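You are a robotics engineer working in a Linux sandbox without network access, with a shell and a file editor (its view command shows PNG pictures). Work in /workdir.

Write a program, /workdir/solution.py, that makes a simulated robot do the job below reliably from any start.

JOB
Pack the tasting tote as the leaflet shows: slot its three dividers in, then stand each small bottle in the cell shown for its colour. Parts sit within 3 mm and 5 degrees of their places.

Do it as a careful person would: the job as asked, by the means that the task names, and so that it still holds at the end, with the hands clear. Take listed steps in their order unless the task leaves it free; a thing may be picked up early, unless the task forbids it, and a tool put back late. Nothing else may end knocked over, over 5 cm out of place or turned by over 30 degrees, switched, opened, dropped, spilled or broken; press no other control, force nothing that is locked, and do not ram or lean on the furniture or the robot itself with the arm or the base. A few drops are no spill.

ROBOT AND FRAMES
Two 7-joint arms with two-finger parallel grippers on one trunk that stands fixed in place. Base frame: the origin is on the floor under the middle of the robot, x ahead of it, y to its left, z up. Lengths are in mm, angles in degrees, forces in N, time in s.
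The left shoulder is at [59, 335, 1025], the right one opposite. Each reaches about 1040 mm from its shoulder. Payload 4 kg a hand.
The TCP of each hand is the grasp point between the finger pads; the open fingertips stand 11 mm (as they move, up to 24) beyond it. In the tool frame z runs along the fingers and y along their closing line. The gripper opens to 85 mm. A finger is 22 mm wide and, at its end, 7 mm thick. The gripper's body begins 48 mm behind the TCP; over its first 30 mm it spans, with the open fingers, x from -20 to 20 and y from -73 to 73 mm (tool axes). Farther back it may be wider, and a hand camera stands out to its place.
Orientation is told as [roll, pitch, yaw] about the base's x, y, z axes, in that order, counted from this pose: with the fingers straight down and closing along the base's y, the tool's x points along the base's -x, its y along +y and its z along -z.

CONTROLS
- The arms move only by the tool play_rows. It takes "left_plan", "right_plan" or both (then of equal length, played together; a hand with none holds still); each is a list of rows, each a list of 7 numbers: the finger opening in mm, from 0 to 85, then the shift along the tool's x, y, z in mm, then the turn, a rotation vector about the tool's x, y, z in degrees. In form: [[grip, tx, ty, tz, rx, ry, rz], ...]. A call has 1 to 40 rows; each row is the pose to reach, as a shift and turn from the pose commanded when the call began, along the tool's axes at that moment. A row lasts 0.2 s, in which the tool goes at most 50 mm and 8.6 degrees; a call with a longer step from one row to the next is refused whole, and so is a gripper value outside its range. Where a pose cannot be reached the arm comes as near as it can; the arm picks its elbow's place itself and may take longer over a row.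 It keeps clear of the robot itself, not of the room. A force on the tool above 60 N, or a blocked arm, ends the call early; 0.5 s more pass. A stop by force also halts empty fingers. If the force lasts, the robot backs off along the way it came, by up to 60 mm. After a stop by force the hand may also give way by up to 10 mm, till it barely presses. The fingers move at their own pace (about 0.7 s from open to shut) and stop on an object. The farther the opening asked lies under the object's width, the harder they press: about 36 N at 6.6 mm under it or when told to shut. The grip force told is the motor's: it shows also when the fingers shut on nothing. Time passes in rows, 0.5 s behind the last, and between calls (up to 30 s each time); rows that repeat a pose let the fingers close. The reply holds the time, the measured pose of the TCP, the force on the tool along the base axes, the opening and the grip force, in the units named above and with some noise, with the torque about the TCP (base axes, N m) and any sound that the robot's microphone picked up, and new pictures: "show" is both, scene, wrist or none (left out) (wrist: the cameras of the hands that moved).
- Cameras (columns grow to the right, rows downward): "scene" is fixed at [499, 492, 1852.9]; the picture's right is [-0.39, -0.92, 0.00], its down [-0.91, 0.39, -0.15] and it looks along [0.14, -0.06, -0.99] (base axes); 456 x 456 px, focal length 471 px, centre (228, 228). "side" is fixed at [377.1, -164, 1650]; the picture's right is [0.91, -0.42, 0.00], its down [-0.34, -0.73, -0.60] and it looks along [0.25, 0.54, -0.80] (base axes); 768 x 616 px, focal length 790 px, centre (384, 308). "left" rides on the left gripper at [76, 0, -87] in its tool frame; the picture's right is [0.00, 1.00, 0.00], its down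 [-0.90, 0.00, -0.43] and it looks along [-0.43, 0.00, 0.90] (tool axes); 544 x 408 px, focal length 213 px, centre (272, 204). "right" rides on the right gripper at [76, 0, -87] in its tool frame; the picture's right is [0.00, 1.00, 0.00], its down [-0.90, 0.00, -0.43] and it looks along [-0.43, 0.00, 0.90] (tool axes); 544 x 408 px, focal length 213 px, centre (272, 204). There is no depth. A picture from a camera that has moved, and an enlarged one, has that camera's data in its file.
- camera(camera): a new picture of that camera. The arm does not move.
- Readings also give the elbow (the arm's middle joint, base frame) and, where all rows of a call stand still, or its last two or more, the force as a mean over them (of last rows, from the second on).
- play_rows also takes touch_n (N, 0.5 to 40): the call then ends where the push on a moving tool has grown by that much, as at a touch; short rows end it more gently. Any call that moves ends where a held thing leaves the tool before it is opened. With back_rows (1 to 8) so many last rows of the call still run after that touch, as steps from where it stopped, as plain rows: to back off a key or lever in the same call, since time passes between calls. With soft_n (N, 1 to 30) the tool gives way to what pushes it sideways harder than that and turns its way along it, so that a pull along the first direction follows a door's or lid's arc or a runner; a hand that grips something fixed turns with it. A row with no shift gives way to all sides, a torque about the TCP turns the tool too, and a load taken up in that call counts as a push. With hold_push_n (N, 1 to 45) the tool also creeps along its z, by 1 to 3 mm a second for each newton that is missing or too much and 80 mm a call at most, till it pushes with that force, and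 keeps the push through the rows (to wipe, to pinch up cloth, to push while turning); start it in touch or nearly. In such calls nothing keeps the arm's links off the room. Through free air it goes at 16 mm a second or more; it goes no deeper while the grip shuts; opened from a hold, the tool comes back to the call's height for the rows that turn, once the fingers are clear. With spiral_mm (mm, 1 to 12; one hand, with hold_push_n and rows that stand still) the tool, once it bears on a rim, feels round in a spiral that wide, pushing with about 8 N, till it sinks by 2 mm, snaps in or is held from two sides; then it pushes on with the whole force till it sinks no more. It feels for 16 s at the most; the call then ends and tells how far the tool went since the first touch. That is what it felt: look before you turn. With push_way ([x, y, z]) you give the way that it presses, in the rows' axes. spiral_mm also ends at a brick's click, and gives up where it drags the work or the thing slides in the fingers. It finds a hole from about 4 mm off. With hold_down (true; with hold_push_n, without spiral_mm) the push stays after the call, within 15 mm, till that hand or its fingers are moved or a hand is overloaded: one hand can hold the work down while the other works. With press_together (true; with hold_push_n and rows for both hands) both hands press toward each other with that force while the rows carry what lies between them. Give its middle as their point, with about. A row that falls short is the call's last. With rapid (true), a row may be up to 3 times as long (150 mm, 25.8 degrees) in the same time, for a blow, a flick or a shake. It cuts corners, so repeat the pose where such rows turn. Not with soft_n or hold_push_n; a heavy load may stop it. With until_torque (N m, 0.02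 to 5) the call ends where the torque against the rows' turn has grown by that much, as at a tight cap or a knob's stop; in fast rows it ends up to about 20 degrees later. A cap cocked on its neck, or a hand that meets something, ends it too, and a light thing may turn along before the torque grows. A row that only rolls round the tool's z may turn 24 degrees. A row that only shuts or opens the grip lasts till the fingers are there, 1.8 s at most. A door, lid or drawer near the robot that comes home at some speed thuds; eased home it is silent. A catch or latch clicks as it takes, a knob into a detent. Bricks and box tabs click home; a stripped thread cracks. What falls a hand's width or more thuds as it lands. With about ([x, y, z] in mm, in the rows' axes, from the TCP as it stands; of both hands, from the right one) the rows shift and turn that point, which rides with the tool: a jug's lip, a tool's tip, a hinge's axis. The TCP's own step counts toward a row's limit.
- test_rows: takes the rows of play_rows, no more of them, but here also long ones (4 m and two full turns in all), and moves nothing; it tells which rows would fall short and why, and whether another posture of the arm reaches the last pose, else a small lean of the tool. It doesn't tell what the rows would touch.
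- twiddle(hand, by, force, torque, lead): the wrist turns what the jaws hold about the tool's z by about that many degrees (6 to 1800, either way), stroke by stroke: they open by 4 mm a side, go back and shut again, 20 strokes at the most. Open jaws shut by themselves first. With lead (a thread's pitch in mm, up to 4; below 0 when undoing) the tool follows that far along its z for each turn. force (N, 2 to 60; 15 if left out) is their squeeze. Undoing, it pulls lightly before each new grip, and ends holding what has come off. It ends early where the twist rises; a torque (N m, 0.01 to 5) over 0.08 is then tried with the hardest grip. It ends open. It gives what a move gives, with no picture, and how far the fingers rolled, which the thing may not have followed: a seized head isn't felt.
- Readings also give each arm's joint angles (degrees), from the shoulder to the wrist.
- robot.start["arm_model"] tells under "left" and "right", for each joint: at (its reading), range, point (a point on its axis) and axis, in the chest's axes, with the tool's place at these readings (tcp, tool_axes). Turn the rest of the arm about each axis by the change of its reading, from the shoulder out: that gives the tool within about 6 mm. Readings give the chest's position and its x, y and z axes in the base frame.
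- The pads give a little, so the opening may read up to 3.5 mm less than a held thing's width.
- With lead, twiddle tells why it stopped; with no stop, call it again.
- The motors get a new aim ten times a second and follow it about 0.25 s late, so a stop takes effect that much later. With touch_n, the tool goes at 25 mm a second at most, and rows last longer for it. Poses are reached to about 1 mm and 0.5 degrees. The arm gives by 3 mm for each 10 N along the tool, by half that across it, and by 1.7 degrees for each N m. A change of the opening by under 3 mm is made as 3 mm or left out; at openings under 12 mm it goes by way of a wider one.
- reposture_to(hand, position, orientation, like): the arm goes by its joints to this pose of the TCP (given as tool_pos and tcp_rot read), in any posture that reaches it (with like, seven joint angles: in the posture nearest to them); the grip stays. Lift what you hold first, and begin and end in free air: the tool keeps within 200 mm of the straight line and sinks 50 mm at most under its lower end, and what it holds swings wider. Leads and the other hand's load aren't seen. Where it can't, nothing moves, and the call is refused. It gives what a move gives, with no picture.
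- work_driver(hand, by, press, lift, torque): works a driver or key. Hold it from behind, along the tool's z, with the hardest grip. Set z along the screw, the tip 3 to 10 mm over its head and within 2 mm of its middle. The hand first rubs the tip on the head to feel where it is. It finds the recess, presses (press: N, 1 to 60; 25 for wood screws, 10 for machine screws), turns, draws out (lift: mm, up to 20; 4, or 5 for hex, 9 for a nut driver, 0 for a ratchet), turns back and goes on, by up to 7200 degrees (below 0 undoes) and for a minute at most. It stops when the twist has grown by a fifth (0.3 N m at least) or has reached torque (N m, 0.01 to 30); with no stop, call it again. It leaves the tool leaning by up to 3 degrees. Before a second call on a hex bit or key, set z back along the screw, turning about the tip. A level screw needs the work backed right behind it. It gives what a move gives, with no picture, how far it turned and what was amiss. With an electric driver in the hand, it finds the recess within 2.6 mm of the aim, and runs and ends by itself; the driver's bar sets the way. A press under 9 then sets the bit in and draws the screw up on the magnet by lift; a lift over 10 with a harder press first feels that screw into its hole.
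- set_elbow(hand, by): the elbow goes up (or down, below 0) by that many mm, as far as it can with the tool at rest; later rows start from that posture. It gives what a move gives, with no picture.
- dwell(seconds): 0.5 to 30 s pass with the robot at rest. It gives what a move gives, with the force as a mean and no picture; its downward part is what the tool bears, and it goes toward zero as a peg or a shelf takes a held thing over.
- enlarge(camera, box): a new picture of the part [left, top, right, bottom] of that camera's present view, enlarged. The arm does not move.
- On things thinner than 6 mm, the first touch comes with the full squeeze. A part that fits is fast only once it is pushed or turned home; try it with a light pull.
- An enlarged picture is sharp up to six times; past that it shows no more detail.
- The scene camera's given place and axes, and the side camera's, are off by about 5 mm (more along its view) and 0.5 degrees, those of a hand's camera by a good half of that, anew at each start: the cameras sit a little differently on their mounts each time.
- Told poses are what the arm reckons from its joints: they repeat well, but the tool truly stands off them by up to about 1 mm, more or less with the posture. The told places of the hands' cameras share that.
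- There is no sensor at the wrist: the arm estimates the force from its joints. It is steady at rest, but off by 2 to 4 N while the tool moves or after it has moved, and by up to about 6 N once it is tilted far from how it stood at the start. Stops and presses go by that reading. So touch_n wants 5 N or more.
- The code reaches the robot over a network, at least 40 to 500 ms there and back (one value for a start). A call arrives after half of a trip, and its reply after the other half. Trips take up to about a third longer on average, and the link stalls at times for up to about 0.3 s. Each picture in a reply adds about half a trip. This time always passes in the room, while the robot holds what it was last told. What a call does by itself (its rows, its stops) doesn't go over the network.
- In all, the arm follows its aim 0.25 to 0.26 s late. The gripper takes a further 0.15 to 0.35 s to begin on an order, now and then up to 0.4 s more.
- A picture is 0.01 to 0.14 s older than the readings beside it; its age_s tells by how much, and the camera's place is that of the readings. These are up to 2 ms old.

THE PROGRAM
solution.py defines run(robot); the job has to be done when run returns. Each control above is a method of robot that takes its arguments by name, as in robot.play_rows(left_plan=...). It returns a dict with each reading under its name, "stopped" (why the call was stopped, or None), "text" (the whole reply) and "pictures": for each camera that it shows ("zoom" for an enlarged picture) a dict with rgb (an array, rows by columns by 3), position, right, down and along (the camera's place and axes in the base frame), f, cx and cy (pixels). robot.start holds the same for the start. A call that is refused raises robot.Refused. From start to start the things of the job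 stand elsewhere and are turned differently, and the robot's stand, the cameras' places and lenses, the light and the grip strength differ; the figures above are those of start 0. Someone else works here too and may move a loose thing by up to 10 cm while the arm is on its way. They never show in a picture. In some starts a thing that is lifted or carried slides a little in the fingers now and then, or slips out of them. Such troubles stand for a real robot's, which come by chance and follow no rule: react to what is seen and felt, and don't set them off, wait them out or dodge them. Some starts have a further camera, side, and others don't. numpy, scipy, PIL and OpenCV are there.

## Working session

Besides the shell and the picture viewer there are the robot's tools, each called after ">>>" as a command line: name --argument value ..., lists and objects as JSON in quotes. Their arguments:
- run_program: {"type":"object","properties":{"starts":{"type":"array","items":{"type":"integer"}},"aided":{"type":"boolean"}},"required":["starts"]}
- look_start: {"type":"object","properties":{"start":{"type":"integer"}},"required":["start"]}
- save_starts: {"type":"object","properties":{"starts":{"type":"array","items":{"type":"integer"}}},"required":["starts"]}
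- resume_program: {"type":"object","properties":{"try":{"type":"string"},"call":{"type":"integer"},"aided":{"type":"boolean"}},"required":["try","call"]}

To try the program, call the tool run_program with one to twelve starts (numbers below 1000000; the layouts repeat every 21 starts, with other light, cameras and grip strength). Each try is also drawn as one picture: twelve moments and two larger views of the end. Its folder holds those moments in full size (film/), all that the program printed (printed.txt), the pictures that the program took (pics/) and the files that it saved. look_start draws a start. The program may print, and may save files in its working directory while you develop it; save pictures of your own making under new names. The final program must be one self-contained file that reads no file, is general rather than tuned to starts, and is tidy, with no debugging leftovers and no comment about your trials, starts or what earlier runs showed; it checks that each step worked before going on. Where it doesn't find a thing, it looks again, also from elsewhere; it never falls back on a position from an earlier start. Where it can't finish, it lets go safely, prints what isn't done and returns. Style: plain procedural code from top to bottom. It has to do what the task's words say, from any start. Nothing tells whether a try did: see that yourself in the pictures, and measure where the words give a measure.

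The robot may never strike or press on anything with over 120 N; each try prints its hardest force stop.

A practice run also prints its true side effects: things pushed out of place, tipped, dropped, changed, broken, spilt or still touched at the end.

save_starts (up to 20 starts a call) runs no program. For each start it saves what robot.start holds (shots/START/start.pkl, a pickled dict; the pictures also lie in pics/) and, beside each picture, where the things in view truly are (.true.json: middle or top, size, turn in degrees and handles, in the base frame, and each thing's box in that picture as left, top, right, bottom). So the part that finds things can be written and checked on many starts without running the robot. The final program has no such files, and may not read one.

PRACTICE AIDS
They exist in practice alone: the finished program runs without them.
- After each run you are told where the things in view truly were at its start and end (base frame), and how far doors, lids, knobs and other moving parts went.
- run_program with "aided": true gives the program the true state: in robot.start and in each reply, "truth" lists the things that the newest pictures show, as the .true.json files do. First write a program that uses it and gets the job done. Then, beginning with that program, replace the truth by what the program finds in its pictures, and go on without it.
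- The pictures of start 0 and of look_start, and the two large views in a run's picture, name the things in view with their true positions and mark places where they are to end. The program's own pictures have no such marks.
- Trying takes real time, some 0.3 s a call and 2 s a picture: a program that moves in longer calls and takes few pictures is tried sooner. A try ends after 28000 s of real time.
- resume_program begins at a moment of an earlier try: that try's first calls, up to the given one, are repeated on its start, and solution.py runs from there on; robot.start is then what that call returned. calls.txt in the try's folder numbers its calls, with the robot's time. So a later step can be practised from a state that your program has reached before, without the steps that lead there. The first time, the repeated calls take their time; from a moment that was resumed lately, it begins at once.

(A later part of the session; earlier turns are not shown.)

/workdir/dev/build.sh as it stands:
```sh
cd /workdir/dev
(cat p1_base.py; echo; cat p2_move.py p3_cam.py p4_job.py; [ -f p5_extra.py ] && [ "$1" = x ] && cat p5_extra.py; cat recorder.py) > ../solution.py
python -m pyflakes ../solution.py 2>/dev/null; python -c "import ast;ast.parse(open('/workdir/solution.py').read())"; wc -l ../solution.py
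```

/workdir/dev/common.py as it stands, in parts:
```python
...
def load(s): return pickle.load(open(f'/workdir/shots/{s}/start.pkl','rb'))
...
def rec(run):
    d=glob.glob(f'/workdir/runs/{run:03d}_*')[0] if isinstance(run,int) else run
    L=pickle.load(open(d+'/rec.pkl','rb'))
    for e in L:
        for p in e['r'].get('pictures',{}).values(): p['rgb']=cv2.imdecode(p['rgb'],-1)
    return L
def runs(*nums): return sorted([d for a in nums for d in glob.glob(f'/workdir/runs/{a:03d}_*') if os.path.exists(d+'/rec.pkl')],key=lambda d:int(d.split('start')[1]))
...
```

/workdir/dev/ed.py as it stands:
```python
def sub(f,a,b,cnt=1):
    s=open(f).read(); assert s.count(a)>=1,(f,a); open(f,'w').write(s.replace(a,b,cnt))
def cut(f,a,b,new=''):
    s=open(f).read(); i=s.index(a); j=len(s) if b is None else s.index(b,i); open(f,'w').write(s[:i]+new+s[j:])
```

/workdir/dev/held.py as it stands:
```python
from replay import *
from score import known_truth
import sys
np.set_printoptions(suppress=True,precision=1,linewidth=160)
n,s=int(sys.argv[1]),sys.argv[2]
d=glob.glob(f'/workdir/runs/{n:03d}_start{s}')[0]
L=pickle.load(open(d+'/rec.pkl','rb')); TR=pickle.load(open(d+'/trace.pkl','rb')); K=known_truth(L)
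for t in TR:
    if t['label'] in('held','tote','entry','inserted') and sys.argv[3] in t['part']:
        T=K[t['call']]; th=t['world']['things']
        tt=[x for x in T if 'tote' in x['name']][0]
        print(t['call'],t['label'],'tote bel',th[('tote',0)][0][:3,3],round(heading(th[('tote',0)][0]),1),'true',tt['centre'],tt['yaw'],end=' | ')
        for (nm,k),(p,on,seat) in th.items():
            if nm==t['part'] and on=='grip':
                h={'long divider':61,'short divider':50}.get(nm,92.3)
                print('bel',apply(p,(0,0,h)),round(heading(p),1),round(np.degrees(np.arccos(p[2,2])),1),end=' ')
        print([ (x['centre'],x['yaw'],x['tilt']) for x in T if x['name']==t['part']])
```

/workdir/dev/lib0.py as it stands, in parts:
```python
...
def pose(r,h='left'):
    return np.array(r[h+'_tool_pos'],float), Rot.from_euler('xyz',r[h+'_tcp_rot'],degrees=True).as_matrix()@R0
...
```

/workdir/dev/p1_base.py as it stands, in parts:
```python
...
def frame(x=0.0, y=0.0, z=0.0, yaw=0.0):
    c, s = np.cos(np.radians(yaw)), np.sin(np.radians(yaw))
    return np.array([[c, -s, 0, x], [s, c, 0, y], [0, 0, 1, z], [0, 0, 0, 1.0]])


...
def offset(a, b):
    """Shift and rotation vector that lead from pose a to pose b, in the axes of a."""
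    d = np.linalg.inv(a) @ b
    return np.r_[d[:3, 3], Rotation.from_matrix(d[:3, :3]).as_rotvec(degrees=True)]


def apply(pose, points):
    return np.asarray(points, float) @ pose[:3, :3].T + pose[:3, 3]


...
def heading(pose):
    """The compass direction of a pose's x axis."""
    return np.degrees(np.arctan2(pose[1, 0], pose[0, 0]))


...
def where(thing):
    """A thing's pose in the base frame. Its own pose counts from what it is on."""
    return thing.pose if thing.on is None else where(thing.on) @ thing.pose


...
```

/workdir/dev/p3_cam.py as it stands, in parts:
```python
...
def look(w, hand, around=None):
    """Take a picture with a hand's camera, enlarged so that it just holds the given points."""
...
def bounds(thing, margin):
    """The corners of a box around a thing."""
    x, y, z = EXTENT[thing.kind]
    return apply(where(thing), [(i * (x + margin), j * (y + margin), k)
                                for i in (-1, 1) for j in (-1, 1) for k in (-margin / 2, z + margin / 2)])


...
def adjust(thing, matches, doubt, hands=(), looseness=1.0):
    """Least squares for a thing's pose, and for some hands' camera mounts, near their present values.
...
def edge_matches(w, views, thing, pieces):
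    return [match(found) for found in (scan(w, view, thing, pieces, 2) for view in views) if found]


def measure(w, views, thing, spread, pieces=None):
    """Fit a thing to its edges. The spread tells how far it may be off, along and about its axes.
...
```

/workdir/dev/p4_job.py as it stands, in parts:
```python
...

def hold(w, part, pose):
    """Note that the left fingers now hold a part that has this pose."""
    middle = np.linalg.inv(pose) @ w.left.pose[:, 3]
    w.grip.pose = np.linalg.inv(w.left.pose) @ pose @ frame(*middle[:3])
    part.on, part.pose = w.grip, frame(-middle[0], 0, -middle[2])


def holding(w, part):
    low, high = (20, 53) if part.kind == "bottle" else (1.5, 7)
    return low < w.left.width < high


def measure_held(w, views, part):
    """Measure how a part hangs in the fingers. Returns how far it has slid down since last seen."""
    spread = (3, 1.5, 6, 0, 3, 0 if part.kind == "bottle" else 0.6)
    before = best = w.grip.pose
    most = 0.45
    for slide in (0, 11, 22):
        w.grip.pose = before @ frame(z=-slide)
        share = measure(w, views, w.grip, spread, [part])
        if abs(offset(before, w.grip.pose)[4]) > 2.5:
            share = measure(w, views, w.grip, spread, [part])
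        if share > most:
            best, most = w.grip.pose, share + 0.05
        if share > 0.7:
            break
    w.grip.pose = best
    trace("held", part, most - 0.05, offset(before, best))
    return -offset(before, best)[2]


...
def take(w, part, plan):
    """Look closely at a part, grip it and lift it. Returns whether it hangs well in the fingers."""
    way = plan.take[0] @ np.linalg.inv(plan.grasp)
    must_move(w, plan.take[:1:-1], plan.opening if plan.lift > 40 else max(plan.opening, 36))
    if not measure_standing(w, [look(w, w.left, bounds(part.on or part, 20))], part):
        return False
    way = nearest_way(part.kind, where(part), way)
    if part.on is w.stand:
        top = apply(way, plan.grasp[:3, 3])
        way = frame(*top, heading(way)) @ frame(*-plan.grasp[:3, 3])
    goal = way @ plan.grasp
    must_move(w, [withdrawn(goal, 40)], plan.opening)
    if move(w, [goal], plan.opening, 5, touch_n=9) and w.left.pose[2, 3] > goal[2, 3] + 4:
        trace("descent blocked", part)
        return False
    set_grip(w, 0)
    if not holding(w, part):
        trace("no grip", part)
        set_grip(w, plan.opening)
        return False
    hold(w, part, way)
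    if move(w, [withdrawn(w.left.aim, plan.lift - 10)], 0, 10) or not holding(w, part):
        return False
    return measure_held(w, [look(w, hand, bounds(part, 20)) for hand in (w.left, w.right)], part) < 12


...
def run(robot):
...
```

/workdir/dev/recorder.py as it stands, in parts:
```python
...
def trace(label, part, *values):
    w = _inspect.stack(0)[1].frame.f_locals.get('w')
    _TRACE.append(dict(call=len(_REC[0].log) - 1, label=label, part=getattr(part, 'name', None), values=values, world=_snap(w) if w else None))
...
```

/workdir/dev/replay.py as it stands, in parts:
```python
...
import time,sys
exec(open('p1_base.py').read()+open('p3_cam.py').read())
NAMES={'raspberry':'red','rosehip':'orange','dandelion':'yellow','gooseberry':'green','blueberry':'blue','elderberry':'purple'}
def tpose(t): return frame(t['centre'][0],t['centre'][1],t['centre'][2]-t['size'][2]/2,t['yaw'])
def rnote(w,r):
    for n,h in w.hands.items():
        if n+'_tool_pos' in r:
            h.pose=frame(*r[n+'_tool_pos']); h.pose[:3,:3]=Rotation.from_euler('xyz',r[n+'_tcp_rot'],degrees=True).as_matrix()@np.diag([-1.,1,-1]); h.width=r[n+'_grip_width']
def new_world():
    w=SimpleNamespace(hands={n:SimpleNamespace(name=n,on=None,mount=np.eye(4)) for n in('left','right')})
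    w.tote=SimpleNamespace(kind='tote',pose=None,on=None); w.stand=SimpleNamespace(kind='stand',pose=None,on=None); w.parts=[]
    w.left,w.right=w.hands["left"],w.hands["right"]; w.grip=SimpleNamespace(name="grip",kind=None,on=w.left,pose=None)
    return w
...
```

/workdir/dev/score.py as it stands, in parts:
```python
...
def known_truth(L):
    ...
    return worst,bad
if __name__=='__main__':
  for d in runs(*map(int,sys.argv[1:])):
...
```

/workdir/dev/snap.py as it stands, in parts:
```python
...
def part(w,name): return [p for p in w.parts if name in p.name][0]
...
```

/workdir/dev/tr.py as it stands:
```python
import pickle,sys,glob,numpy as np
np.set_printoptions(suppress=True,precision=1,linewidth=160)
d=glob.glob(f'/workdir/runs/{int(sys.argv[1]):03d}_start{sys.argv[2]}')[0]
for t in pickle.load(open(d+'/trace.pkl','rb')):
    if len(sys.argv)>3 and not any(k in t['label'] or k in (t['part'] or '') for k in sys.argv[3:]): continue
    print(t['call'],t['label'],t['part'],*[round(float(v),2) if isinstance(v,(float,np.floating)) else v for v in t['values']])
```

View /tmp/ov.png

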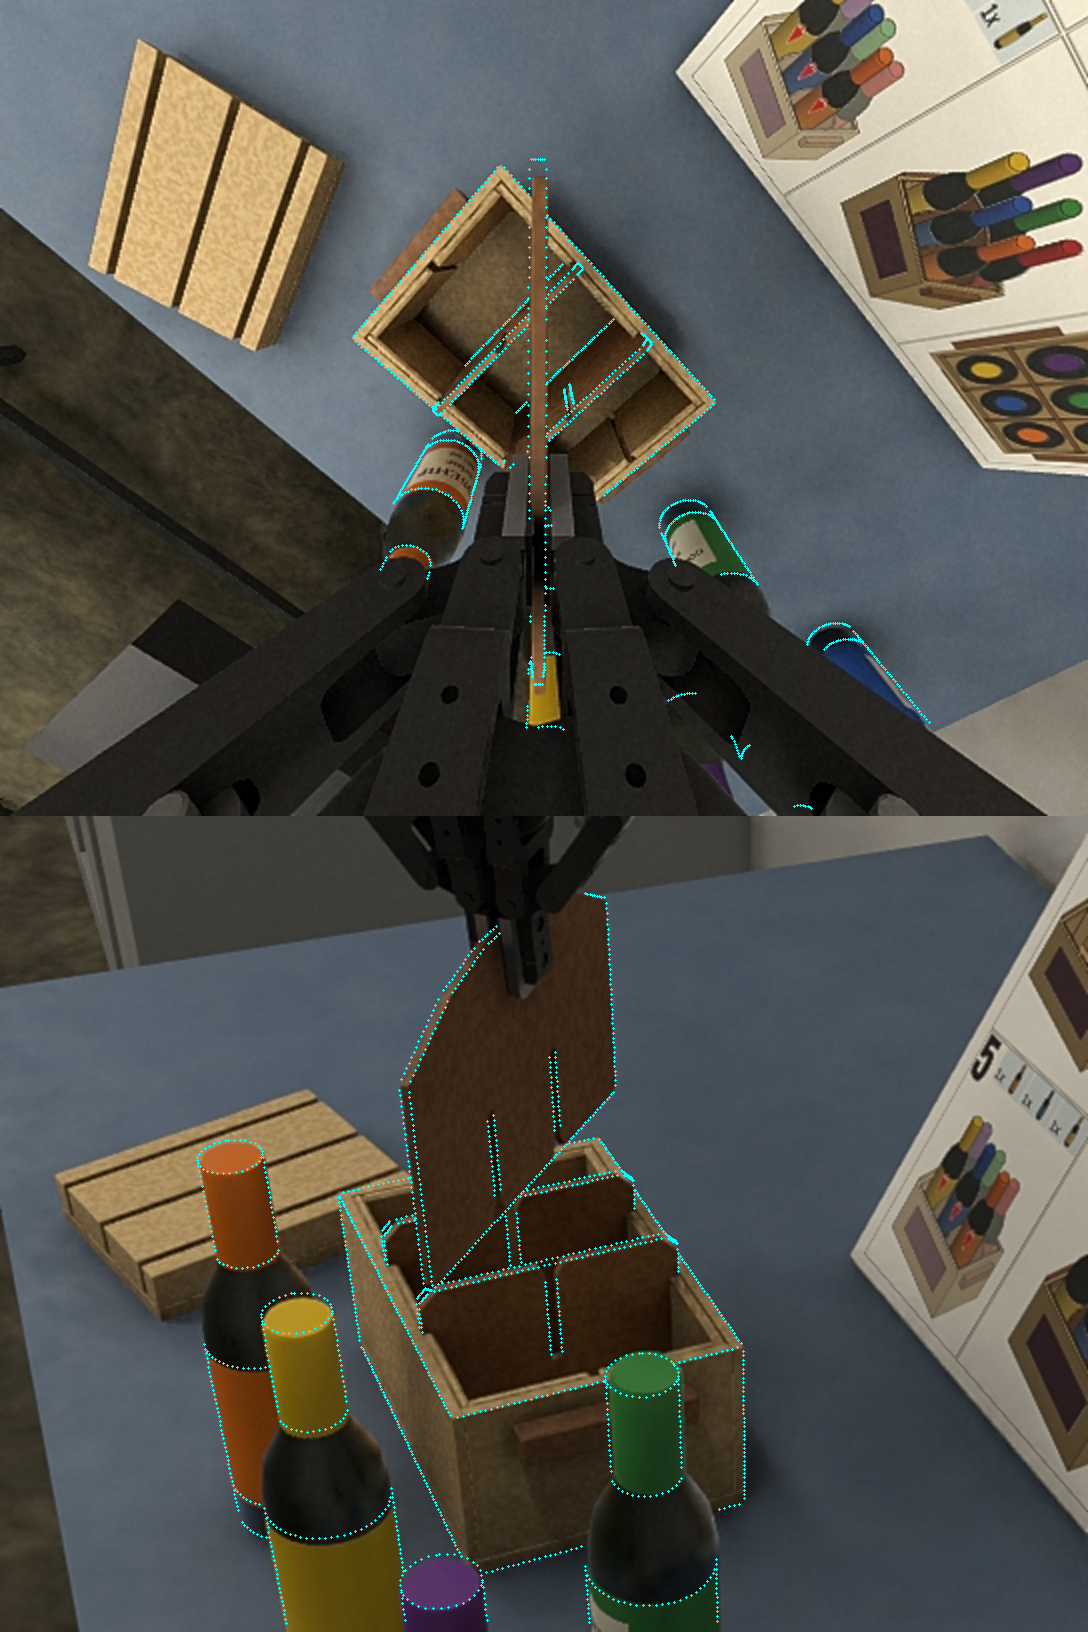

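```bash
cd /workdir/dev; ls ../runs | cut -c1-3 | uniq -c | tr '\n' ' '; cat > t19.py <<'E'
from replay import *
from score import known_truth
rows=[]
for d in runs(*map(int,sys.argv[1:])):
    try: L=pickle.load(open(d+'/rec.pkl','rb')); TR=pickle.load(open(d+'/trace.pkl','rb'))
    except Exception: continue
    K=known_truth(L); w=new_world()
    E=[];Y=[];R=[]
    for t in TR:
        if t['label']=='held' and 'divider' in t['part']:
            rnote(w,L[t['call']]['r'])
            for j in range(t['call'],0,-1):
                if 'left_tool_pos' in L[j]['r']: rnote(w,L[j]['r']); break
            th=t['world']['things']
            p=[p for (nm,k),(p,on,seat) in th.items() if on=='grip'][0]
            h=61 if 'long' in t['part'] else 50
            c=apply(p,(0,0,h))
            T=[x for x in L[t['call']]['r'].get('truth',[]) if x['name']==t['part']]
            if not T: continue
            x=min(T,key=lambda x:np.linalg.norm(c-x['centre']))
            H=frame(yaw=heading(w.left.pose))[:3,:3]
            e=H.T@(c-x['centre'])
            if np.abs(e).max()>8: continue
            tcp=apply(np.linalg.inv(p),w.left.pose[:3,3]); tcp[1]=0
            y=(H.T@(apply(p,tcp)-w.left.pose[:3,3]))[1]
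            E.append(e);Y.append(y)
    if E:
        m=offset(np.eye(4),TR[-1]['world']['mounts'][0])
        rows.append((np.mean(Y),*np.mean(E,0)))
        print(d[-11:],len(E),'y %.1f'%np.mean(Y),'err',np.mean(E,0).round(1),'sd',np.std(E,0).round(1),'mount',m.round(1))
rows=np.array(rows); print(rows.mean(0).round(2),rows.std(0).round(2)); print(np.corrcoef(rows.T).round(2)); print(np.polyfit(rows[:,0],rows[:,2],1))
E
python t19.py 18 19 20 26 27 28
```

```text
      1 003       1 004       1 005       1 006       1 007       1 008       8 009      12 010       2 011      12 012       6 013       1 015      12 016       1 017      12 018       1 019       1 020       1 021       1 022       1 023       1 024       1 025      12 026       1 027      12 028 026_start55 8 y -0.6 err [ 0.6 -0.7 -0.5] sd [0.5 0.3 0.5] mount [-2.3 -3.6  1.9  0.1  0.  -0.1]
018_start58 6 y -0.7 err [ 0.4 -0.5 -0.2] sd [0.4 0.3 0.5] mount [ 0.2 -1.2 -6.3 -0.3 -0.  -0. ]
018_start59 6 y 0.4 err [ 2.   0.3 -0.1] sd [0.6 0.4 0.7] mount [ 0.5  1.7  2.5 -0.1 -0.   0. ]
018_start60 6 y 0.7 err [-0.2  1.4 -0.5] sd [0.2 0.4 0.5] mount [ 0.3 -0.6 -2.8 -0.3  0.   0.2]
018_start61 8 y -0.0 err [ 0.9 -0.3 -0.8] sd [0.9 0.4 0.7] mount [-2.7  0.   2.2 -0.2 -0.   0.1]
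018_start62 6 y -0.1 err [ 0.  -0.1  0.1] sd [0.8 0.4 0.5] mount [-0.1  1.1  2.2 -0.2  0.2  0. ]
018_start63 6 y 0.5 err [-0.1  0.3 -0.1] sd [0.7 0.4 0.5] mount [-1.  -0.8  3.3 -0.3 -0.1 -0.1]
018_start64 6 y 0.2 err [ 0.6  0.  -1. ] sd [0.7 0.2 0.6] mount [-0.1 -3.  -3.5 -0.1  0.2 -0. ]
018_start65 6 y 0.8 err [-0.   1.  -0.1] sd [0.3 0.3 0.8] mount [-1.6  1.7  0.2 -0.  -0.   0. ]
018_start66 6 y -0.0 err [-0.3 -0.4 -0. ] sd [0.6 0.4 0.4] mount [ 4.1  3.2 -1.3  0.1  0.2  0.1]
018_start67 6 y 0.8 err [ 0.9  0.5 -0.7] sd [0.3 0.2 0.4] mount [-1.3  0.3  6.7 -0.2  0.1  0.1]
018_start68 6 y -0.4 err [-0.1 -0.2 -0. ] sd [0.5 0.4 0.8] mount [ 2.5  5.1  0.7 -0.3  0.1  0.3]
018_start69 5 y -0.2 err [ 0.4 -0.9 -0.2] sd [0.3 0.3 0.6] mount [ 2.1 -2.8 -9.1 -0.  -0.1 -0.1]
020_start69 1 y 0.4 err [-0.5 -2.9  1.5] sd [0. 0. 0.] mount [ 2.1 -2.8 -9.1 -0.  -0.1 -0.1]
026_start70 6 y -0.5 err [ 1.  -0.4 -0.1] sd [0.8 0.4 0.6] mount [-0.6 -1.3 -1.   0.  -0.2 -0. ]
026_start71 6 y -0.6 err [ 0.2 -0.7 -0.4] sd [0.7 0.5 0.3] mount [ 0.7 -0.1 -0.9  0.   0.1  0.1]
026_start73 8 y 0.1 err [-0.6 -0.1 -0. ] sd [1.2 0.7 0.8] mount [-0.7  0.4 -2.  -0.   0.   0.2]
026_start75 6 y -0.4 err [ 0.  -0.4  0.1] sd [0.3 0.4 0.5] mount [ 0.8  1.9 -3.6 -0.2  0.  -0.1]
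026_start76 6 y -0.4 err [ 0.8 -0.2 -0.6] sd [0.6 0.7 0.3] mount [ 0.4 -2.3 -3.9  0.1  0.1 -0. ]
026_start77 6 y 1.0 err [ 0.4  1.8 -0.4] sd [1.3 0.4 0.4] mount [-0.2 -0.8  0.1 -0.1 -0.1  0.1]
026_start78 6 y 1.2 err [0.3 1.4 0.4] sd [1.1 0.7 0.4] mount [ 2.9  2.  -0.1 -0.2 -0.1  0.1]
026_start79 7 y -0.2 err [-0.7 -0.1 -0.1] sd [1.6 0.4 1.7] mount [-4.1 -0.4 -0.4 -0.  -0.1 -0.1]
027_start81 6 y 0.8 err [ 1.1  0.1 -0.2] sd [0.4 0.3 0.7] mount [ 0.3 -1.  -2.8  0.1  0.3 -0.2]
028_start82 12 y 1.8 err [ 2.9  2.  -1.3] sd [1.2 0.4 0.9] mount [ 1.1 -0.8 -0.  -0.   0.1  0.2]
028_start83 7 y 1.2 err [ 0.6  0.2 -0.7] sd [0.8 0.4 0.4] mount [-2.7  1.1 -5.1 -0.2 -0.  -0.2]
028_start84 6 y -0.8 err [ 0.7 -0.6  0.1] sd [0.4 0.3 0.4] mount [-2.7 -1.  -0.3 -0.1 -0.  -0.1]
028_start85 6 y 0.1 err [-0.6  0.3 -0.3] sd [0.4 0.2 0.5] mount [-3.3  3.  -3.8  0.1  0.2 -0. ]
028_start86 4 y 0.9 err [ 0.9  0.6 -0.2] sd [0.3 0.3 0.5] mount [-1.1  0.6 -1.2  0.  -0.   0.1]
028_start87 6 y -0.6 err [ 0.4  0.  -0.6] sd [0.6 0.5 1. ] mount [-0.9 -1.4 -0.2 -0.   0.1  0. ]
028_start88 6 y 0.3 err [ 0.6  0.8 -0.5] sd [0.4 0.3 0.5] mount [-1.5 -0.8  0.1  0.3  0.4 -0.1]
028_start89 6 y -0.3 err [ 0.6 -0.9 -0. ] sd [0.7 0.3 0.2] mount [-1.7 -0.9 -2.6  0.1 -0.2 -0.1]
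028_start90 7 y 0.3 err [-0.7  0.7 -0.6] sd [0.7 0.7 0.4] mount [ 0.7 -3.1 -4.   0.2  0.1  0. ]
028_start91 6 y -0.5 err [ 0.  -0.8 -0.1] sd [0.5 0.3 0.6] mount [-3.4  1.   0.3 -0.2  0.1 -0.1]
028_start92 6 y 0.8 err [ 1.   0.6 -0.3] sd [0.7 0.4 0.6] mount [-0.2  0.8 -4.  -0.3  0.  -0.1]
028_start93 6 y 0.8 err [ 0.5  0.6 -0.4] sd [0.7 0.2 0.6] mount [-0.2  0.8 -5.8 -0.2  0.  -0. ]
[ 0.2   0.41  0.07 -0.25] [0.65 0.73 0.89 0.45]
[[ 1.    0.33  0.66 -0.19]
 [ 0.33  1.    0.3  -0.48]
 [ 0.66  0.3   1.   -0.56]
 [-0.19 -0.48 -0.56  1.  ]]
[ 0.91169783 -0.1116103 ]
```

```bash
cd /workdir/dev; cat common.py; nproc; cat > rp.py <<'E'
"""rp.py parts run... : replay recorded replies through the present code; belief errors at entry"""
from common import *
import sys,time
from multiprocessing import Pool
SRC=''.join(open(os.environ.get('SRC','.')+'/'+f).read() for f in('p1_base.py','p2_move.py','p3_cam.py','p4_job.py'))
exec(SRC)
from score import known_truth
class Done(Exception): pass
def one(d,N=int(sys.argv[1])):
    global trace
    try: L=rec(d)
    except Exception: return d,[],'no rec'
    K=known_truth(L); out=[]; st=SimpleNamespace(i=0)
    class R:
        Refused=KeyError; start=L[0]['r']
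        def __getattr__(s,name):
            def f(**kw):
                st.i+=1
                if st.i>=len(L) or L[st.i]['name']!=name: raise Done(f'diverged at {st.i}')
                return L[st.i]['r']
            return f
    def tr(label,part,*v):
        if label=='entry':
            w=sys._getframe(1).f_locals['w']; T=K[st.i]
            P=w.tote.pose; h={'long':61,'short':50,'bottle':92.3}[part.kind]
            c=apply(where(part),(0,0,h))
            t=min([t for t in T if ('bottle' if part.kind=='bottle' else part.name) in t['name']],key=lambda t:np.linalg.norm(c-t['centre']))
            tt=[t for t in T if 'tote' in t['name']][0]
            tc=np.array(tt['centre'])+0.5*P[:3,1]
            e=(np.array(t['centre'])-tc)-(c-apply(P,(0,0,44)))
            H=frame(yaw=heading(w.left.pose))[:3,:3]
            out.append((part.name,H.T@e,H.T@(tc-apply(P,(0,0,44))),offset(np.eye(4),w.left.mount)))
            if [p is part for p in w.parts].index(True)>=N-1: raise Done('')
    trace=tr
    try: run(R()); msg='end'
    except Done as e: msg=str(e)
    return d,out,msg
if __name__=='__main__':
    np.set_printoptions(suppress=True,linewidth=170)
    ds=[d for a in sys.argv[2:] for d in (glob.glob('/workdir/runs/%03d_start%s'%(int(a.split(':')[0]),a.split(':')[1])) if ':' in a else sorted(runs(int(a))))]
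    res=[]
    with Pool(int(os.environ.get('J',3)),maxtasksperchild=1) as p:
        for d,out,msg in p.imap(one,ds):
            seen=[]
            print(d[-11:],*[o[1].round(1) for o in out[:int(sys.argv[1])]],msg,flush=True); res.append((d,out))
    pickle.dump(res,open(os.environ.get('OUT','/tmp/rp.pkl'),'wb'))
    for k in('short','long','bottle'):
        E=np.array([o[1] for d,out in res for o in out[:int(sys.argv[1])] if k in o[0]])
        if len(E): print(k,len(E),'mean',E.mean(0).round(2),'sd',E.std(0).round(2),'max',np.abs(E).max(0).round(1))
E
time OMP_NUM_THREADS=1 OUT=/tmp/rp0.pkl python rp.py 3 27 28
```

```text
import pickle, json, numpy as np, cv2, glob, os
from PIL import Image
def load(s): return pickle.load(open(f'/workdir/shots/{s}/start.pkl','rb'))
def truth(s):
    T={}
    for f in glob.glob(f'/workdir/shots/{s}/pics/*.true.json'):
        for t in json.load(open(f))['things']:
            T[(t['name'],tuple(t['centre']))]=t
    return list(T.values())
def save(name,img): Image.fromarray(np.asarray(img).astype(np.uint8)).save('/workdir/dev/'+name)
def mont(files,name,cols=3,scale=1.0):
    ims=[cv2.imread(f)[...,::-1] if isinstance(f,str) else f for f in files]
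    h=max(i.shape[0] for i in ims); w=max(i.shape[1] for i in ims)
    out=[]
    for f,i in zip(files,ims):
        o=np.zeros((h,w,3),np.uint8); o[:i.shape[0],:i.shape[1]]=i
        if scale!=1: o=cv2.resize(o,None,fx=scale,fy=scale,interpolation=cv2.INTER_AREA if scale<1 else cv2.INTER_CUBIC)
        if isinstance(f,str): cv2.putText(o,os.path.basename(f)[:-4],(5,18),0,0.6,(255,0,255),1)
        out.append(o)
    while len(out)%cols: out.append(np.zeros_like(out[0]))
    save(name,np.vstack([np.hstack(out[i:i+cols]) for i in range(0,len(out),cols)]))
def rec(run):
    d=glob.glob(f'/workdir/runs/{run:03d}_*')[0] if isinstance(run,int) else run
    L=pickle.load(open(d+'/rec.pkl','rb'))
    for e in L:
        for p in e['r'].get('pictures',{}).values(): p['rgb']=cv2.imdecode(p['rgb'],-1)
    return L
def runs(*nums): return sorted([d for a in nums for d in glob.glob(f'/workdir/runs/{a:03d}_*') if os.path.exists(d+'/rec.pkl')],key=lambda d:int(d.split('start')[1]))
def pics(L): return [(i,e['kw']['camera'],list(e['r']['pictures'].values())[0]) for i,e in enumerate(L) if e['name'] in('camera','enlarge')]
2
027_start81 [-0.6  0.2 -0.1] [-0.2  0.3 -0.1] [ 0.6 -1.2  0.6] 
028_start82 [-0.7 -0.8  0.5] [ 0.  -1.3  0.9] [-3.3 -2.1  2.5] 
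028_start83 [-0.3 -1.1 -0.2] [-0.2 -1.1 -0.1] [ 0.5 -0.3  1. ] 
Stopped, because the arm was stopped on its way: stopped in row 3 (left hand): the held thing left the tool; the commanded pose is now the measured one. Not packed: long divider, purple bottle, green bottle, red bottle, yellow bottle, blue bottle, orange bottle.
028_start84 [0.3 0.3 0.2] [ 0.6  0.5 -0.2] [-0.1 -0.7  0.1] 
028_start85 [ 1.  -0.6 -0. ] [ 1.1 -0.  -0.5] [0.3 0.5 0.3] 
028_start86 [-0.3 -1.1 -0.1] [-0.1 -1.4  0.4] end
028_start87 [-0.5  0.  -0.1] [-0.3  0.2  2.6] [-0.4  0.5  1.2] 
028_start88 [-0.3 -0.8 -0. ] [ 0.  -0.9 -0.8] [-0.8 -0.7  1.4] 
028_start89 [-0.7  0.4 -0.1] [0.6 0.3 0.1] [-1.4 -0.  -0.2] 
028_start90 [-0.6 -0.6  0.3] [ 0.3 -0.7 -0.7] [ 0.  -0.   0.9] 
028_start91 [ 0.4  0.2 -0.7] [ 0.4  0.2 -0.6] [ 0.2  0.  -0.6] 
028_start92 [-1.6  0.1 -0.3] [0.2 0.5 0.2] [ 0.6 -1.4  1.1] 
028_start93 [-1.5  0.1  0.4] [-0.6  0.  -0. ] [0.4 0.3 1.2] 
short 26 mean [-0.13 -0.28  0.04] sd [0.64 0.6  0.64] max [1.6 1.4 2.6]
long 12 mean [-0.3  -0.42  0.79] sd [1.08 0.78 0.79] max [3.3 2.1 2.5]
real	1m6.969s
user	2m6.102s
sys	0m1.852s
```

```bash
cd /workdir/dev; mkdir -p v2; cp p[1-4]_*.py v2/; cat > /tmp/e.py <<'E'
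import sys; sys.path.insert(0,'/workdir/dev')
from ed import *
f='p4_job.py'
cut(f,'def hold(w, part, pose):','def holding(','''def hold(w, part, pose, grasp):
    """Note that the left fingers now hold a part that had this pose. The pads bring it into their middle."""
    x, _, z = apply(np.linalg.inv(pose), w.left.pose[:3, 3])
    w.grip.pose = np.eye(4)
    w.grip.pose[:3, :3] = grasp[:3, :3].T
    part.on, part.pose = w.grip, frame(-x, 0, -z)


''')
sub(f,'def measure_held(w, views, part):','''def centre_camera(w, view, part):
    """Correct the left camera's mount by how far from the middle of the fingers a divider seems to hang."""
    middle = w.grip.pose
    share = measure(w, [view], w.grip, (2, 2.5, 2, 0, 1, 0.6), [part])
    matches = edge_matches(w, [view], w.grip, [part])
    w.grip.pose = middle
    if share > 0.5:
        adjust(w.grip, matches, (6, 0, 6, 0, 3, 0), [w.left], LOOSE)
    trace("centred", part, share, offset(np.eye(4), w.left.mount))
    w.grip.pose = middle


LOOSE = 0.4


def measure_held(w, views, part):''')
sub(f,'spread = (3, 1.5, 6, 0, 3, 0 if part.kind == "bottle" else 0.6)','spread = (3, 1.5 if part.kind == "bottle" else 0, 6, 0, 3, 0)')
sub(f,'hold(w, part, way)','hold(w, part, way, plan.grasp)')
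sub(f,'''    return measure_held(w, [look(w, hand, bounds(part, 20)) for hand in (w.left, w.right)], part) < 12
''','''    views = [look(w, hand, bounds(part, 20)) for hand in (w.left, w.right)]
    if part.kind != "bottle":
        centre_camera(w, views[0], part)
    return measure_held(w, views, part) < 12
''')
E
python /tmp/e.py; export OMP_NUM_THREADS=1 J=2; OUT=/tmp/rp1.pkl python rp.py 3 27 28 26 18 | grep -v Stopped;  SRC=v2 OUT=/tmp/rp0.pkl python rp.py 3 27 28 26 18 | tail -3
```

```text
027_start81 [-0.6  0.3 -0.1] [-0.2  0.2 -0. ] [ 0.2 -0.6  0.5] 
028_start82 [-0.5 -0.2  0.3] [ 0.1 -1.1  0.9] diverged at 77
028_start83 [-0.3 -1.1 -0.1] [-0.3 -1.  -0.1] [0.2 0.2 0.6] 
028_start84 [0.4 0.5 0. ] [ 0.7  0.9 -0.5] [ 1.6 -0.5 -0.6] 
028_start85 [ 1.1 -0.4 -0.8] [ 1.4 -0.1 -0.2] [0.4 0.8 0.6] 
028_start86 [-0.5 -1.  -0.2] [-0.9 -1.3  0.4] end
028_start87 [-0.2  0.3 -0.4] [-0.3  0.2 -0.5] [-0.6  0.5  1.1] 
028_start88 [-0.2 -0.3 -0.2] [ 0.1 -1.  -0.7] [-0.9 -0.4  1.4] 
028_start89 [-0.7  0.4 -0.1] [0.7 0.4 0. ] [-1.3 -0.2 -0. ] 
028_start90 [-0.6 -0.5  0.3] [ 0.2 -0.6 -0.7] [-0.   0.3  0.6] 
028_start91 [-0.   0.3  0.3] [-0.1  0.6 -0.9] [ 0.5  0.3 -0.6] 
028_start92 [-1.9  0.6 -0.6] [0.5 0.8 0. ] [ 0.7 -1.1  1. ] 
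028_start93 [-1.5 -0.1  0.6] [-0.7  0.2 -0.1] [-0.2  0.4  1.2] 
026_start55 diverged at 42
026_start70 [-1.6 -0.1 -0.8] [-0.7 -0.2 -1.1] diverged at 77
026_start71 diverged at 33
026_start73 diverged at 33
026_start75 [ 0.3  1.6 -0.5] [ 0.4  0.5 -0.4] end
026_start76 diverged at 42
026_start77 diverged at 33
026_start78 diverged at 33
026_start79 diverged at 33
018_start58 [-0.3  0.5 -0.8] diverged at 55
018_start59 [ 0.8  0.9 -0.5] [-0.4 -0.4 -0.2] [-0.8 -1.4  1.3] 
018_start60 [-0.8 -0.5  0.2] [-0.7 -1.  -0.1] diverged at 77
018_start61 [0.5 0.8 0.5] [ 0.  -0.  -0.5] [-0.6 -0.6  1.3] 
018_start62 [0.2 0.6 0.2] [-1.3  0.2  0. ] [2.3 0.  0.6] 
018_start63 [ 1.  -0.1  0.5] [ 1.2  0.4 -0.1] [-0.5 -0.4 -0.2] 
018_start64 [-0.  -0.2 -0.3] diverged at 55
018_start65 [ 0.7  0.2 -0.5] [ 0.7 -0.3 -1.8] [-0.9 -0.1  1.6] 
018_start66 [ 0.5  0.8 -0.6] [ 0.4  0.  -0.8] [-0.3 -0.5  0.3] 
018_start67 [-0.1 -1.2  0.2] [-0.3 -0.6  1.3] [-1.4  0.2  0.9] 
018_start68 [ 0.4 -0.3 -0.6] [ 0.5  0.5 -0.4] [ 0.1 -0.8  0.4] 
018_start69 [ 0.2  1.2 -0.5] [ 0.2  1.2 -0.8] diverged at 92
short 52 mean [-0.05  0.03 -0.23] sd [0.7  0.67 0.52] max [1.9 1.6 1.8]
long 19 mean [-0.09 -0.21  0.63] sd [0.91 0.56 0.63] max [2.3 1.4 1.6]
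Stopped, because the arm was stopped on its way: the pose is out of reach. Not packed: long divider, purple bottle, green bottle, red bottle, yellow bottle, blue bottle, orange bottle.
short 52 mean [-0.05 -0.11 -0.11] sd [0.68 0.66 0.6 ] max [1.6 1.4 2.6]
long 21 mean [-0.32 -0.5   0.81] sd [0.99 0.66 0.72] max [3.3 2.1 2.5]
```

```bash
cd /workdir/dev; cat > t20.py <<'E'
from replay import *
from score import known_truth
for d in runs(*map(int,sys.argv[1:])):
    try: TR=pickle.load(open(d+'/trace.pkl','rb'))
    except Exception: continue
    B=[t for t in TR if t['label']=='inserted' and t['values'][0]>9]
    if not B: continue
    L=pickle.load(open(d+'/rec.pkl','rb')); K=known_truth(L); w=new_world()
    for t in B:
        i=t['call']; r=L[i]['r']; r0=L[i-1]['r']; rnote(w,r)
        H=frame(yaw=heading(w.left.pose))[:3,:3]
        T=K[i-1]; tt=[x for x in T if 'tote' in x['name']][0]
        p=[(p,seat) for (nm,k),(p,on,seat) in t['world']['things'].items() if on=='grip'][0]
        x=min([x for x in T if ('bottle' if 'bottle' in t['part'] else t['part']) in x['name']],key=lambda x:np.linalg.norm(np.array(x['centre'][:2])-p[0][:2,3]))
        seat=tpose(tt)@frame(y=.5)@p[1]
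        nx=[u for u in TR if u['call']>i and u['label']=='held'][:1]
        print(d[-11:],i,t['part'][:6],'gap %.0f'%t['values'][0],'err',(H.T@(x['centre']-seat[:3,3]))[:2].round(1),'F',(H.T@(np.array(r['left_contact_force'])-r0['left_contact_force'])).round(1),'M',(H.T@(np.array(r['left_moment'])-r0['left_moment'])).round(2),'turn',[round(u['values'][1][4],1) for u in nx])
E
python t20.py 12 13 16 18 26 27 28
```

```text
012_start43 31 short  gap 76 err [ 0.7 -1.3] F [-1.6  1.4 -0.1] M [-0.08 -0.04 -0.27] turn [np.float64(-1.3)]
012_start51 69 long d gap 74 err [-0.5 -1.8] F [-1.4  1.1  0.5] M [-0.06 -0.35 -0.05] turn [np.float64(-1.8)]
012_start51 75 long d gap 78 err [ 0.  -0.5] F [ 1.1 -0.5  0. ] M [ 0.21  0.25 -0.12] turn [np.float64(-0.0)]
012_start51 81 long d gap 78 err [-0.9 -0.9] F [-0.5  1.6  0.7] M [-0.07  0.04 -0.12] turn [np.float64(0.3)]
012_start53 107 green  gap 33 err [0.3 1.4] F [-1.5 -0.1  3. ] M [-0.16 -0.36  0.09] turn [np.float64(0.8)]
012_start53 113 green  gap 32 err [-0.8 -0.5] F [-1.9 -0.5  1.3] M [-0.04 -0.21  0.14] turn [np.float64(0.1)]
012_start53 119 green  gap 30 err [-0.9 -1.5] F [ 0.2 -1.1  2.4] M [ 0.22 -0.06  0.12] turn [np.float64(0.6)]
012_start53 125 green  gap 30 err [-1.  -2.5] F [ 0.2 -0.9  0.5] M [ 0.07 -0.23 -0.02] turn [np.float64(-0.0)]
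012_start53 131 green  gap 28 err [-2.1 -4.4] F [0.4 2.1 0.3] M [ 0.22 -0.13  0.09] turn [np.float64(0.1)]
012_start53 137 green  gap 29 err [-2.1 -4.4] F [-0.9  0.8  1.9] M [ 0.11 -0.18  0.14] turn []
026_start55 45 short  gap 77 err [-1.4  0.6] F [-0.9 -1.7 -0.9] M [ 0.23 -0.23 -0.06] turn [np.float64(4.0)]
026_start55 95 long d gap 76 err [-0.   0.5] F [-0.6 -0.2  1.4] M [-0.05 -0.1   0.09] turn [np.float64(-0.5)]
018_start60 102 purple gap 11 err [-1.4  0.1] F [-0.5 -1.9  1.7] M [ 0.18 -0.06  0.08] turn [np.float64(1.0)]
018_start61 80 long d gap 74 err [-1.1 -1.4] F [1.2 0.2 0.9] M [ 0.12 -0.18 -0.29] turn [np.float64(0.8)]
018_start61 86 long d gap 75 err [-2.  -0.4] F [-1.2 -0.8  0.2] M [ 0.12 -0.26  0.2 ] turn [np.float64(3.1)]
026_start73 36 short  gap 73 err [-1.7  0.4] F [-1.3 -0.1 -2.1] M [-0.17 -0.46  0.05] turn [np.float64(11.0)]
026_start73 64 short  gap 78 err [-2.4 -0.5] F [ 0.  -0.1  0.6] M [-0.03  0.06 -0.25] turn [np.float64(1.5)]
026_start79 36 short  gap 83 err [3.4 0.7] F [-0.2  1.   1.5] M [-0.19 -0.05 -0.28] turn [np.float64(-1.9)]
028_start82 80 long d gap 76 err [-4.1 -2.3] F [ 0.6  2.3 -0.4] M [-0.21  0.07 -0.21] turn [np.float64(3.0)]
028_start82 86 long d gap 77 err [-3.  -1.4] F [1.7 0.1 3.6] M [0.28 0.15 0.03] turn [np.float64(-0.2)]
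028_start82 92 long d gap 76 err [-3.  -0.4] F [ 1.3 -0.1  0.4] M [ 0.08  0.33 -0.14] turn [np.float64(0.8)]
028_start82 98 long d gap 78 err [-3.1 -3.4] F [-0.2 -0.7  1. ] M [ 0.04 -0.39  0.15] turn [np.float64(0.4)]
028_start82 104 long d gap 76 err [-2.1 -2.4] F [-0.9 -0.6 -0.1] M [ 0.17 -0.14 -0.01] turn [np.float64(0.9)]
028_start82 110 long d gap 75 err [-4.1 -2.3] F [-0.1  1.3 -0.5] M [0.05 0.04 0.03] turn [np.float64(1.8)]
028_start82 116 long d gap 76 err [-3.1 -2.4] F [2.4 0.9 1.8] M [ 0.17  0.3  -0.03] turn []
028_start83 80 long d gap 76 err [ 0.7 -0.2] F [-2.3  0.4  0.3] M [-0.14 -0.16  0.13] turn [np.float64(0.3)]
```

```bash
cd /workdir/dev; cat > lg.py <<'E'
import pickle,sys,glob,numpy as np
np.set_printoptions(suppress=True,precision=1,linewidth=200)
d=glob.glob(f'/workdir/runs/{int(sys.argv[1]):03d}_start{sys.argv[2]}')[0]
L=pickle.load(open(d+'/rec.pkl','rb'))
for i in range(int(sys.argv[3]),min(len(L),int(sys.argv[4])+1)):
    e=L[i]; r=e['r']; p=e['kw'].get('left_plan')
    print(i,e['name'][:6],e['tag'][:34],r.get('time'),r.get('left_tool_pos'),r.get('left_grip_width'),r.get('left_grip_force'),(len(p),np.array(p[-1])) if p else '',(r.get('stopped') or '')[:70],[(t['centre'],t['tilt']) for t in r.get('truth',[]) if len(sys.argv)>5 and sys.argv[5] in t['name']])
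E
python lg.py 28 86 66 76 long; python tr.py 28 86 held; python tr.py 28 90 long purple; python tr.py 28 88 orange
```

```text
66 camera look<approach<pack<run<run None None None None   [([616.0, 655.0, 809.0], 0)]
67 enlarg look<approach<pack<run<run None None None None   [([616.0, 655.0, 809.0], 0)]
68 play_r move<must_move<take<pack<run 135.3 [616.3, 659.4, 903.7] 36.3 0.0 (6, array([ 36. ,  -8.9,  -5.2, 100.1,   0.4,   0. ,   1.1]))  [([616.0, 655.0, 809.0], 0)]
69 enlarg look<take<pack<run<run None None None None   [([616.0, 655.0, 809.0], 0)]
70 play_r move<must_move<take<pack<run 137.2 [617.7, 655.8, 903.8] 17.6 0.1 (3, array([18. ,  0.7,  3.2, -0. ,  1.6, -0. , -0.9]))  [([616.0, 655.0, 809.0], 0)]
71 play_r move<take<pack<run<run 139.9 [617.4, 656.4, 863.4] 17.6 0.1 (10, array([18. , -3.5, -0.3, 39.8,  0.1,  0. , -0. ]))  [([616.0, 655.0, 809.0], 0)]
72 play_r set_grip<take<pack<run<run 142.1 [617.5, 656.3, 863.7] 3.9 21.3 (3, array([0., 0., 0., 0., 0., 0., 0.]))  [([616.0, 656.0, 809.0], 0)]
73 play_r move<take<pack<run<run 144.3 [618.0, 657.0, 894.8] 0.0 15.1 (6, array([  0. ,   2.6,   0. , -29.9,  -0. ,   0. ,  -0. ]))  [([612.0, 655.0, 809.0], 0)]
74 play_r move<must_move<rise<let_go<pack 145.5 [617.8, 655.9, 949.8] 0.0 19.7 (6, array([   0. ,    9.6,    0.2, -110.4,   -0. ,   -0. ,    0. ])) stopped in row 3 (left hand): the held thing left the tool; the comman [([612.0, 655.0, 809.0], 0)]
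75 play_r move<must_move<rise<let_go<run 147.5 [618.0, 655.7, 1005.3] 0.0 20.2 (6, array([  0. ,   4.7,   0.2, -55. ,  -0. ,   0. ,  -0. ]))  [([612.0, 655.0, 809.0], 0)]
31 held short divider 0.86 [ 0.7  0.9 -0.6 -0.   0.1 -0.4]
34 held short divider 0.73 [  0.    0.  -11.3  -0.   -0.7   0.2]
53 held short divider 0.89 [-1.3  1.   0.3  0.   0.  -0.7]
56 held short divider 0.73 [-0.7 -0.  -6.2  0.  -0.6 -0.2]
11 found purple bottle 0.88
67 standing long divider 0.72
69 standing long divider 0.96
75 held long divider 0.85 [  2.    0.  -19.5   0.    0.2  -0.2]
85 located long divider 1.6 None [671.  682.  746.9] 1.0 [1.6 1.6 1.  1.2 1.1 1.6 1.  1.2 1.  1.6 1.  1.2 1.2]
88 standing long divider 0.91
90 standing long divider 0.99
96 held long divider 0.77 [ 1.   0.2  1.7  0.  -0.6 -0.4]
99 tote long divider 0.99
99 held long divider 0.75 [-1.6  0.3 -7.2 -0.  -0.6  0.2]
100 entry long divider [-0.1  0.6  0.9  0.1  0.2 -0.1] [ 0.4 -0.3 -0.9  0.1 -0.2  0.1]
101 inserted long divider -0.89 None
107 tote long divider 0.99
107 seated long divider 0.98 [ -1.    0.2 -12.4  -0.1  -0.   -0. ]
110 standing purple bottle 0.91
112 standing purple bottle 0.82
118 held purple bottle 0.78 [-0.5  1.  -0.   0.  -0.2 -0. ]
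121 tote purple bottle 1.0
121 held purple bottle 0.83 [ 0.5 -0.6  1.   0.   0.3 -0. ]
122 entry purple bottle [-0.1 -0.   0.1  0.1 -0.3  0. ] [-0.9  0.3 -0.2  0.1  0.3  0. ]
123 inserted purple bottle 0.45 None
129 tote purple bottle 1.0
129 seated purple bottle 0.9 [-1.7  2.1 -0.5 -0.  -0.  -0. ]
136 located purple bottle 1.62 tote [749.7 422.  747.9] 1.0 [1.6 1.5 1.4 1.4 1.3]
140 tote purple bottle 0.99
140 seated purple bottle 0.83 [-1.9  2.  -0.6  0.  -0.   0. ]
143 standing purple bottle 1.0
145 standing purple bottle 0.98
151 held purple bottle 0.86 [ 1.5  0.4 -0.3  0.   0.4  0. ]
154 tote purple bottle 1.0
154 held purple bottle 0.86 [ 0.1  0.   0.2 -0.   0.1  0. ]
155 entry purple bottle [ 0.   0.1  0.4 -0.   0.1 -0. ] [ 0.6 -0.1 -0.3 -0.  -0.1 -0. ]
156 inserted purple bottle -0.81 None
162 tote purple bottle 1.0
162 seated purple bottle 0.83 [ 0.2  0.6 -0.6 -0.  -0.  -0. ]
11 found orange bottle 0.91
199 standing orange bottle 0.86
201 standing orange bottle 0.83
207 held orange bottle 0.66 [  1.7   0.2 -29.3   0.    0.6   0. ]
217 located orange bottle 1.84 None [644.  109.2 740. ] 1.0 [1.8 1.6 1.5 1.6]
220 standing orange bottle 0.86
222 standing orange bottle 0.68
228 held orange bottle 0.77 [-1.   1.  -0.9  0.   0.3 -0. ]
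231 tote orange bottle 0.85
231 held orange bottle 0.87 [ 0.4 -0.2 -5.9 -0.   0.2 -0. ]
232 entry orange bottle [ 0.7  0.6 -0.4  0.1 -0.2  0.4] [-0.2  0.2  0.6  0.3  0.2 -0.3]
233 inserted orange bottle -0.86 None
239 tote orange bottle 0.87
239 seated orange bottle 0.89 [ 0.9 -0.7 -0.3  0.   0.   0. ]
```

```bash
cd /workdir/dev; python tr.py 28 83 blue;  python held.py 28 83 blue; python tr.py 28 84 yellow; python lg.py 28 84 165 172 dandel;  python lg.py 28 90 120 126 elder
```

```text
11 found blue bottle 0.89
183 standing blue bottle 0.86
185 standing blue bottle 0.71
191 held blue bottle 0.81 [-1.9  1.  -4.  -0.   0.4 -0. ]
194 tote blue bottle 0.99
194 held blue bottle 0.86 [ 1.1  1.   3.1 -0.  -0.4 -0. ]
195 entry blue bottle [-0.1  0.4  0.7 -0.2  0.2 -0.3] [ 0.9 -1.2 -0.7 -0.3 -0.2  0.2]
196 inserted blue bottle -0.71 None
202 tote blue bottle 1.0
202 seated blue bottle 0.88 [ 2.2  1.3 -0.3 -0.   0.   0. ]
191 held tote bel [690.7 370.7 739.9] -132.8 true [691.0, 372.0, 784.0] -133.0 | bel [561.  -19.3 858.3] -30.0 0.2 []
194 tote tote bel [690.6 370.6 739.9] -132.8 true [691.0, 372.0, 784.0] -133.0 | bel [670.3 390.3 987.1] 1.9 0.3 []
194 held tote bel [690.6 370.6 739.9] -132.8 true [691.0, 372.0, 784.0] -133.0 | bel [671.9 391.4 990.2] 1.9 0.6 []
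195 entry tote bel [690.6 370.6 739.9] -132.8 true [691.0, 372.0, 784.0] -133.0 | bel [670.3 389.2 969.5] 2.4 0.3 []
196 inserted tote bel [690.6 370.6 739.9] -132.8 true [691.0, 372.0, 784.0] -133.0 | bel [669.4 389.6 839.5] 2.4 0.1 []
202 tote tote bel [690.7 370.8 739.9] -132.8 true [691.0, 372.0, 784.0] -133.0 | []
11 found yellow bottle 0.93
155 standing yellow bottle 0.8
157 standing yellow bottle 0.6
163 held yellow bottle 0.8 [ 0.6 -0.5 -0.2  0.   0.4 -0. ]
166 tote yellow bottle 0.98
166 held yellow bottle 0.8 [ 0.1 -0.2  0.4  0.   0.3  0. ]
167 entry yellow bottle [ 0.   0.5  0.2  0.  -0.3  0.2] [-0.9 -0.2 -0.2  0.1  0.3 -0.2]
168 inserted yellow bottle 0.63 None
174 tote yellow bottle 0.98
174 seated yellow bottle 0.9 [ 0.9  2.7 -0.3 -0.   0.  -0. ]
181 located yellow bottle 1.65 tote [710.4 437.6 748. ] 1.0 [1.7 1.4 1.4 1.4 1.4]
185 tote yellow bottle 0.83
185 seated yellow bottle 0.88 [ 1.   2.8  0.1 -0.   0.  -0. ]
188 standing yellow bottle 1.0
190 standing yellow bottle 1.0
196 held yellow bottle 0.86 [ 0.8  0.  -0.3  0.   0.2 -0. ]
199 tote yellow bottle 0.99
199 held yellow bottle 0.86 [ 0.  -0.  -0.1  0.   0.  -0. ]
200 entry yellow bottle [-0.7  0.3  0.1  0.1 -0.   0.2] [-0.6  0.3 -0.4  0.2  0.  -0.1]
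201 inserted yellow bottle -0.13 stopped in row 29 (left hand): the force on the tool changed by as much as was asked; the commanded pose now lies on the row's line, as far along as the tool got
207 tote yellow bottle 0.99
207 seated yellow bottle 0.86 [-0.2  1.1 -0.1 -0.  -0.  -0. ]
165 enlarg look<measure_tote<put<pack<run None None None None   [([707.0, 439.0, 987.0], 0)]
166 enlarg look<measure_tote<put<pack<run None None None None   [([707.0, 439.0, 987.0], 0)]
167 play_r move<put<pack<run<run 270.9 [705.9, 437.5, 1052.8] 26.1 32.8 (5, array([ 0. , -7.3, -0. , 15.3, -0. ,  0.3, -0.1]))  [([707.0, 438.0, 970.0], 0)]
168 play_r move<put<pack<run<run 277.2 [706.7, 437.0, 923.6] 26.1 32.7 (29, array([  0. , -57.5,   0.3, 119.9,  -0. ,   0.1,  -0.1]))  [([709.0, 438.0, 841.0], 1)]
169 play_r set_grip<put<pack<run<run 279.6 [706.7, 437.0, 923.7] 40.3 0.0 (3, array([40.,  0.,  0.,  0.,  0.,  0.,  0.]))  [([711.0, 438.0, 840.0], 0)]
170 play_r move<must_move<put<pack<run 281.2 [706.6, 437.0, 965.0] 40.3 0.1 (5, array([ 40. ,  19.7,  -0. , -40.5,   0. ,   0. ,  -0. ]))  [([711.0, 438.0, 840.0], 0)]
171 play_r move<must_move<rise<travel<seated 283.0 [706.4, 437.2, 1004.3] 40.3 0.0 (6, array([ 40.3,  17.1,  -0. , -35.2,  -0. ,  -0. ,  -0. ]))  [([711.0, 438.0, 840.0], 0)]
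172 play_r move<must_move<travel<seated<pack 284.7 [706.0, 437.4, 1024.7] 85.1 0.0 (3, array([ 85. ,   8.8,  -0.1, -18.3,  -0.1,   0. ,   0.1]))  [([711.0, 438.0, 840.0], 0)]
120 enlarg look<measure_tote<put<pack<run None None None None   [([750.0, 420.0, 988.0], 1)]
121 enlarg look<measure_tote<put<pack<run None None None None   [([749.0, 420.0, 988.0], 1)]
122 play_r move<put<pack<run<run 227.2 [745.0, 422.0, 1052.2] 25.2 22.7 (5, array([ 0. , -8.3, -1.3, 15.8,  0.1,  0.2,  0. ]))  [([748.0, 421.0, 970.0], 1)]
123 play_r move<put<pack<run<run 233.8 [746.0, 422.3, 922.8] 25.2 23.2 (29, array([  0. , -56.3,   0.1, 120.4,  -0. ,   0.1,  -0. ]))  [([750.0, 422.0, 841.0], 1)]
124 play_r set_grip<put<pack<run<run 236.4 [746.0, 422.3, 922.9] 39.9 0.0 (3, array([40.,  0.,  0.,  0.,  0.,  0.,  0.]))  [([751.0, 423.0, 840.0], 0)]
125 play_r move<must_move<put<pack<run 238.2 [745.2, 422.3, 964.6] 39.9 0.0 (5, array([ 40. ,  19.2,  -0.1, -40.7,  -0. ,   0. ,  -0. ]))  [([751.0, 423.0, 840.0], 0)]
126 play_r move<must_move<rise<travel<seated 240.2 [745.4, 422.5, 1004.3] 39.9 0.1 (6, array([ 39.9,  16.9,  -0.1, -35.9,  -0. ,  -0. ,   0. ]))  [([751.0, 423.0, 840.0], 0)]
```

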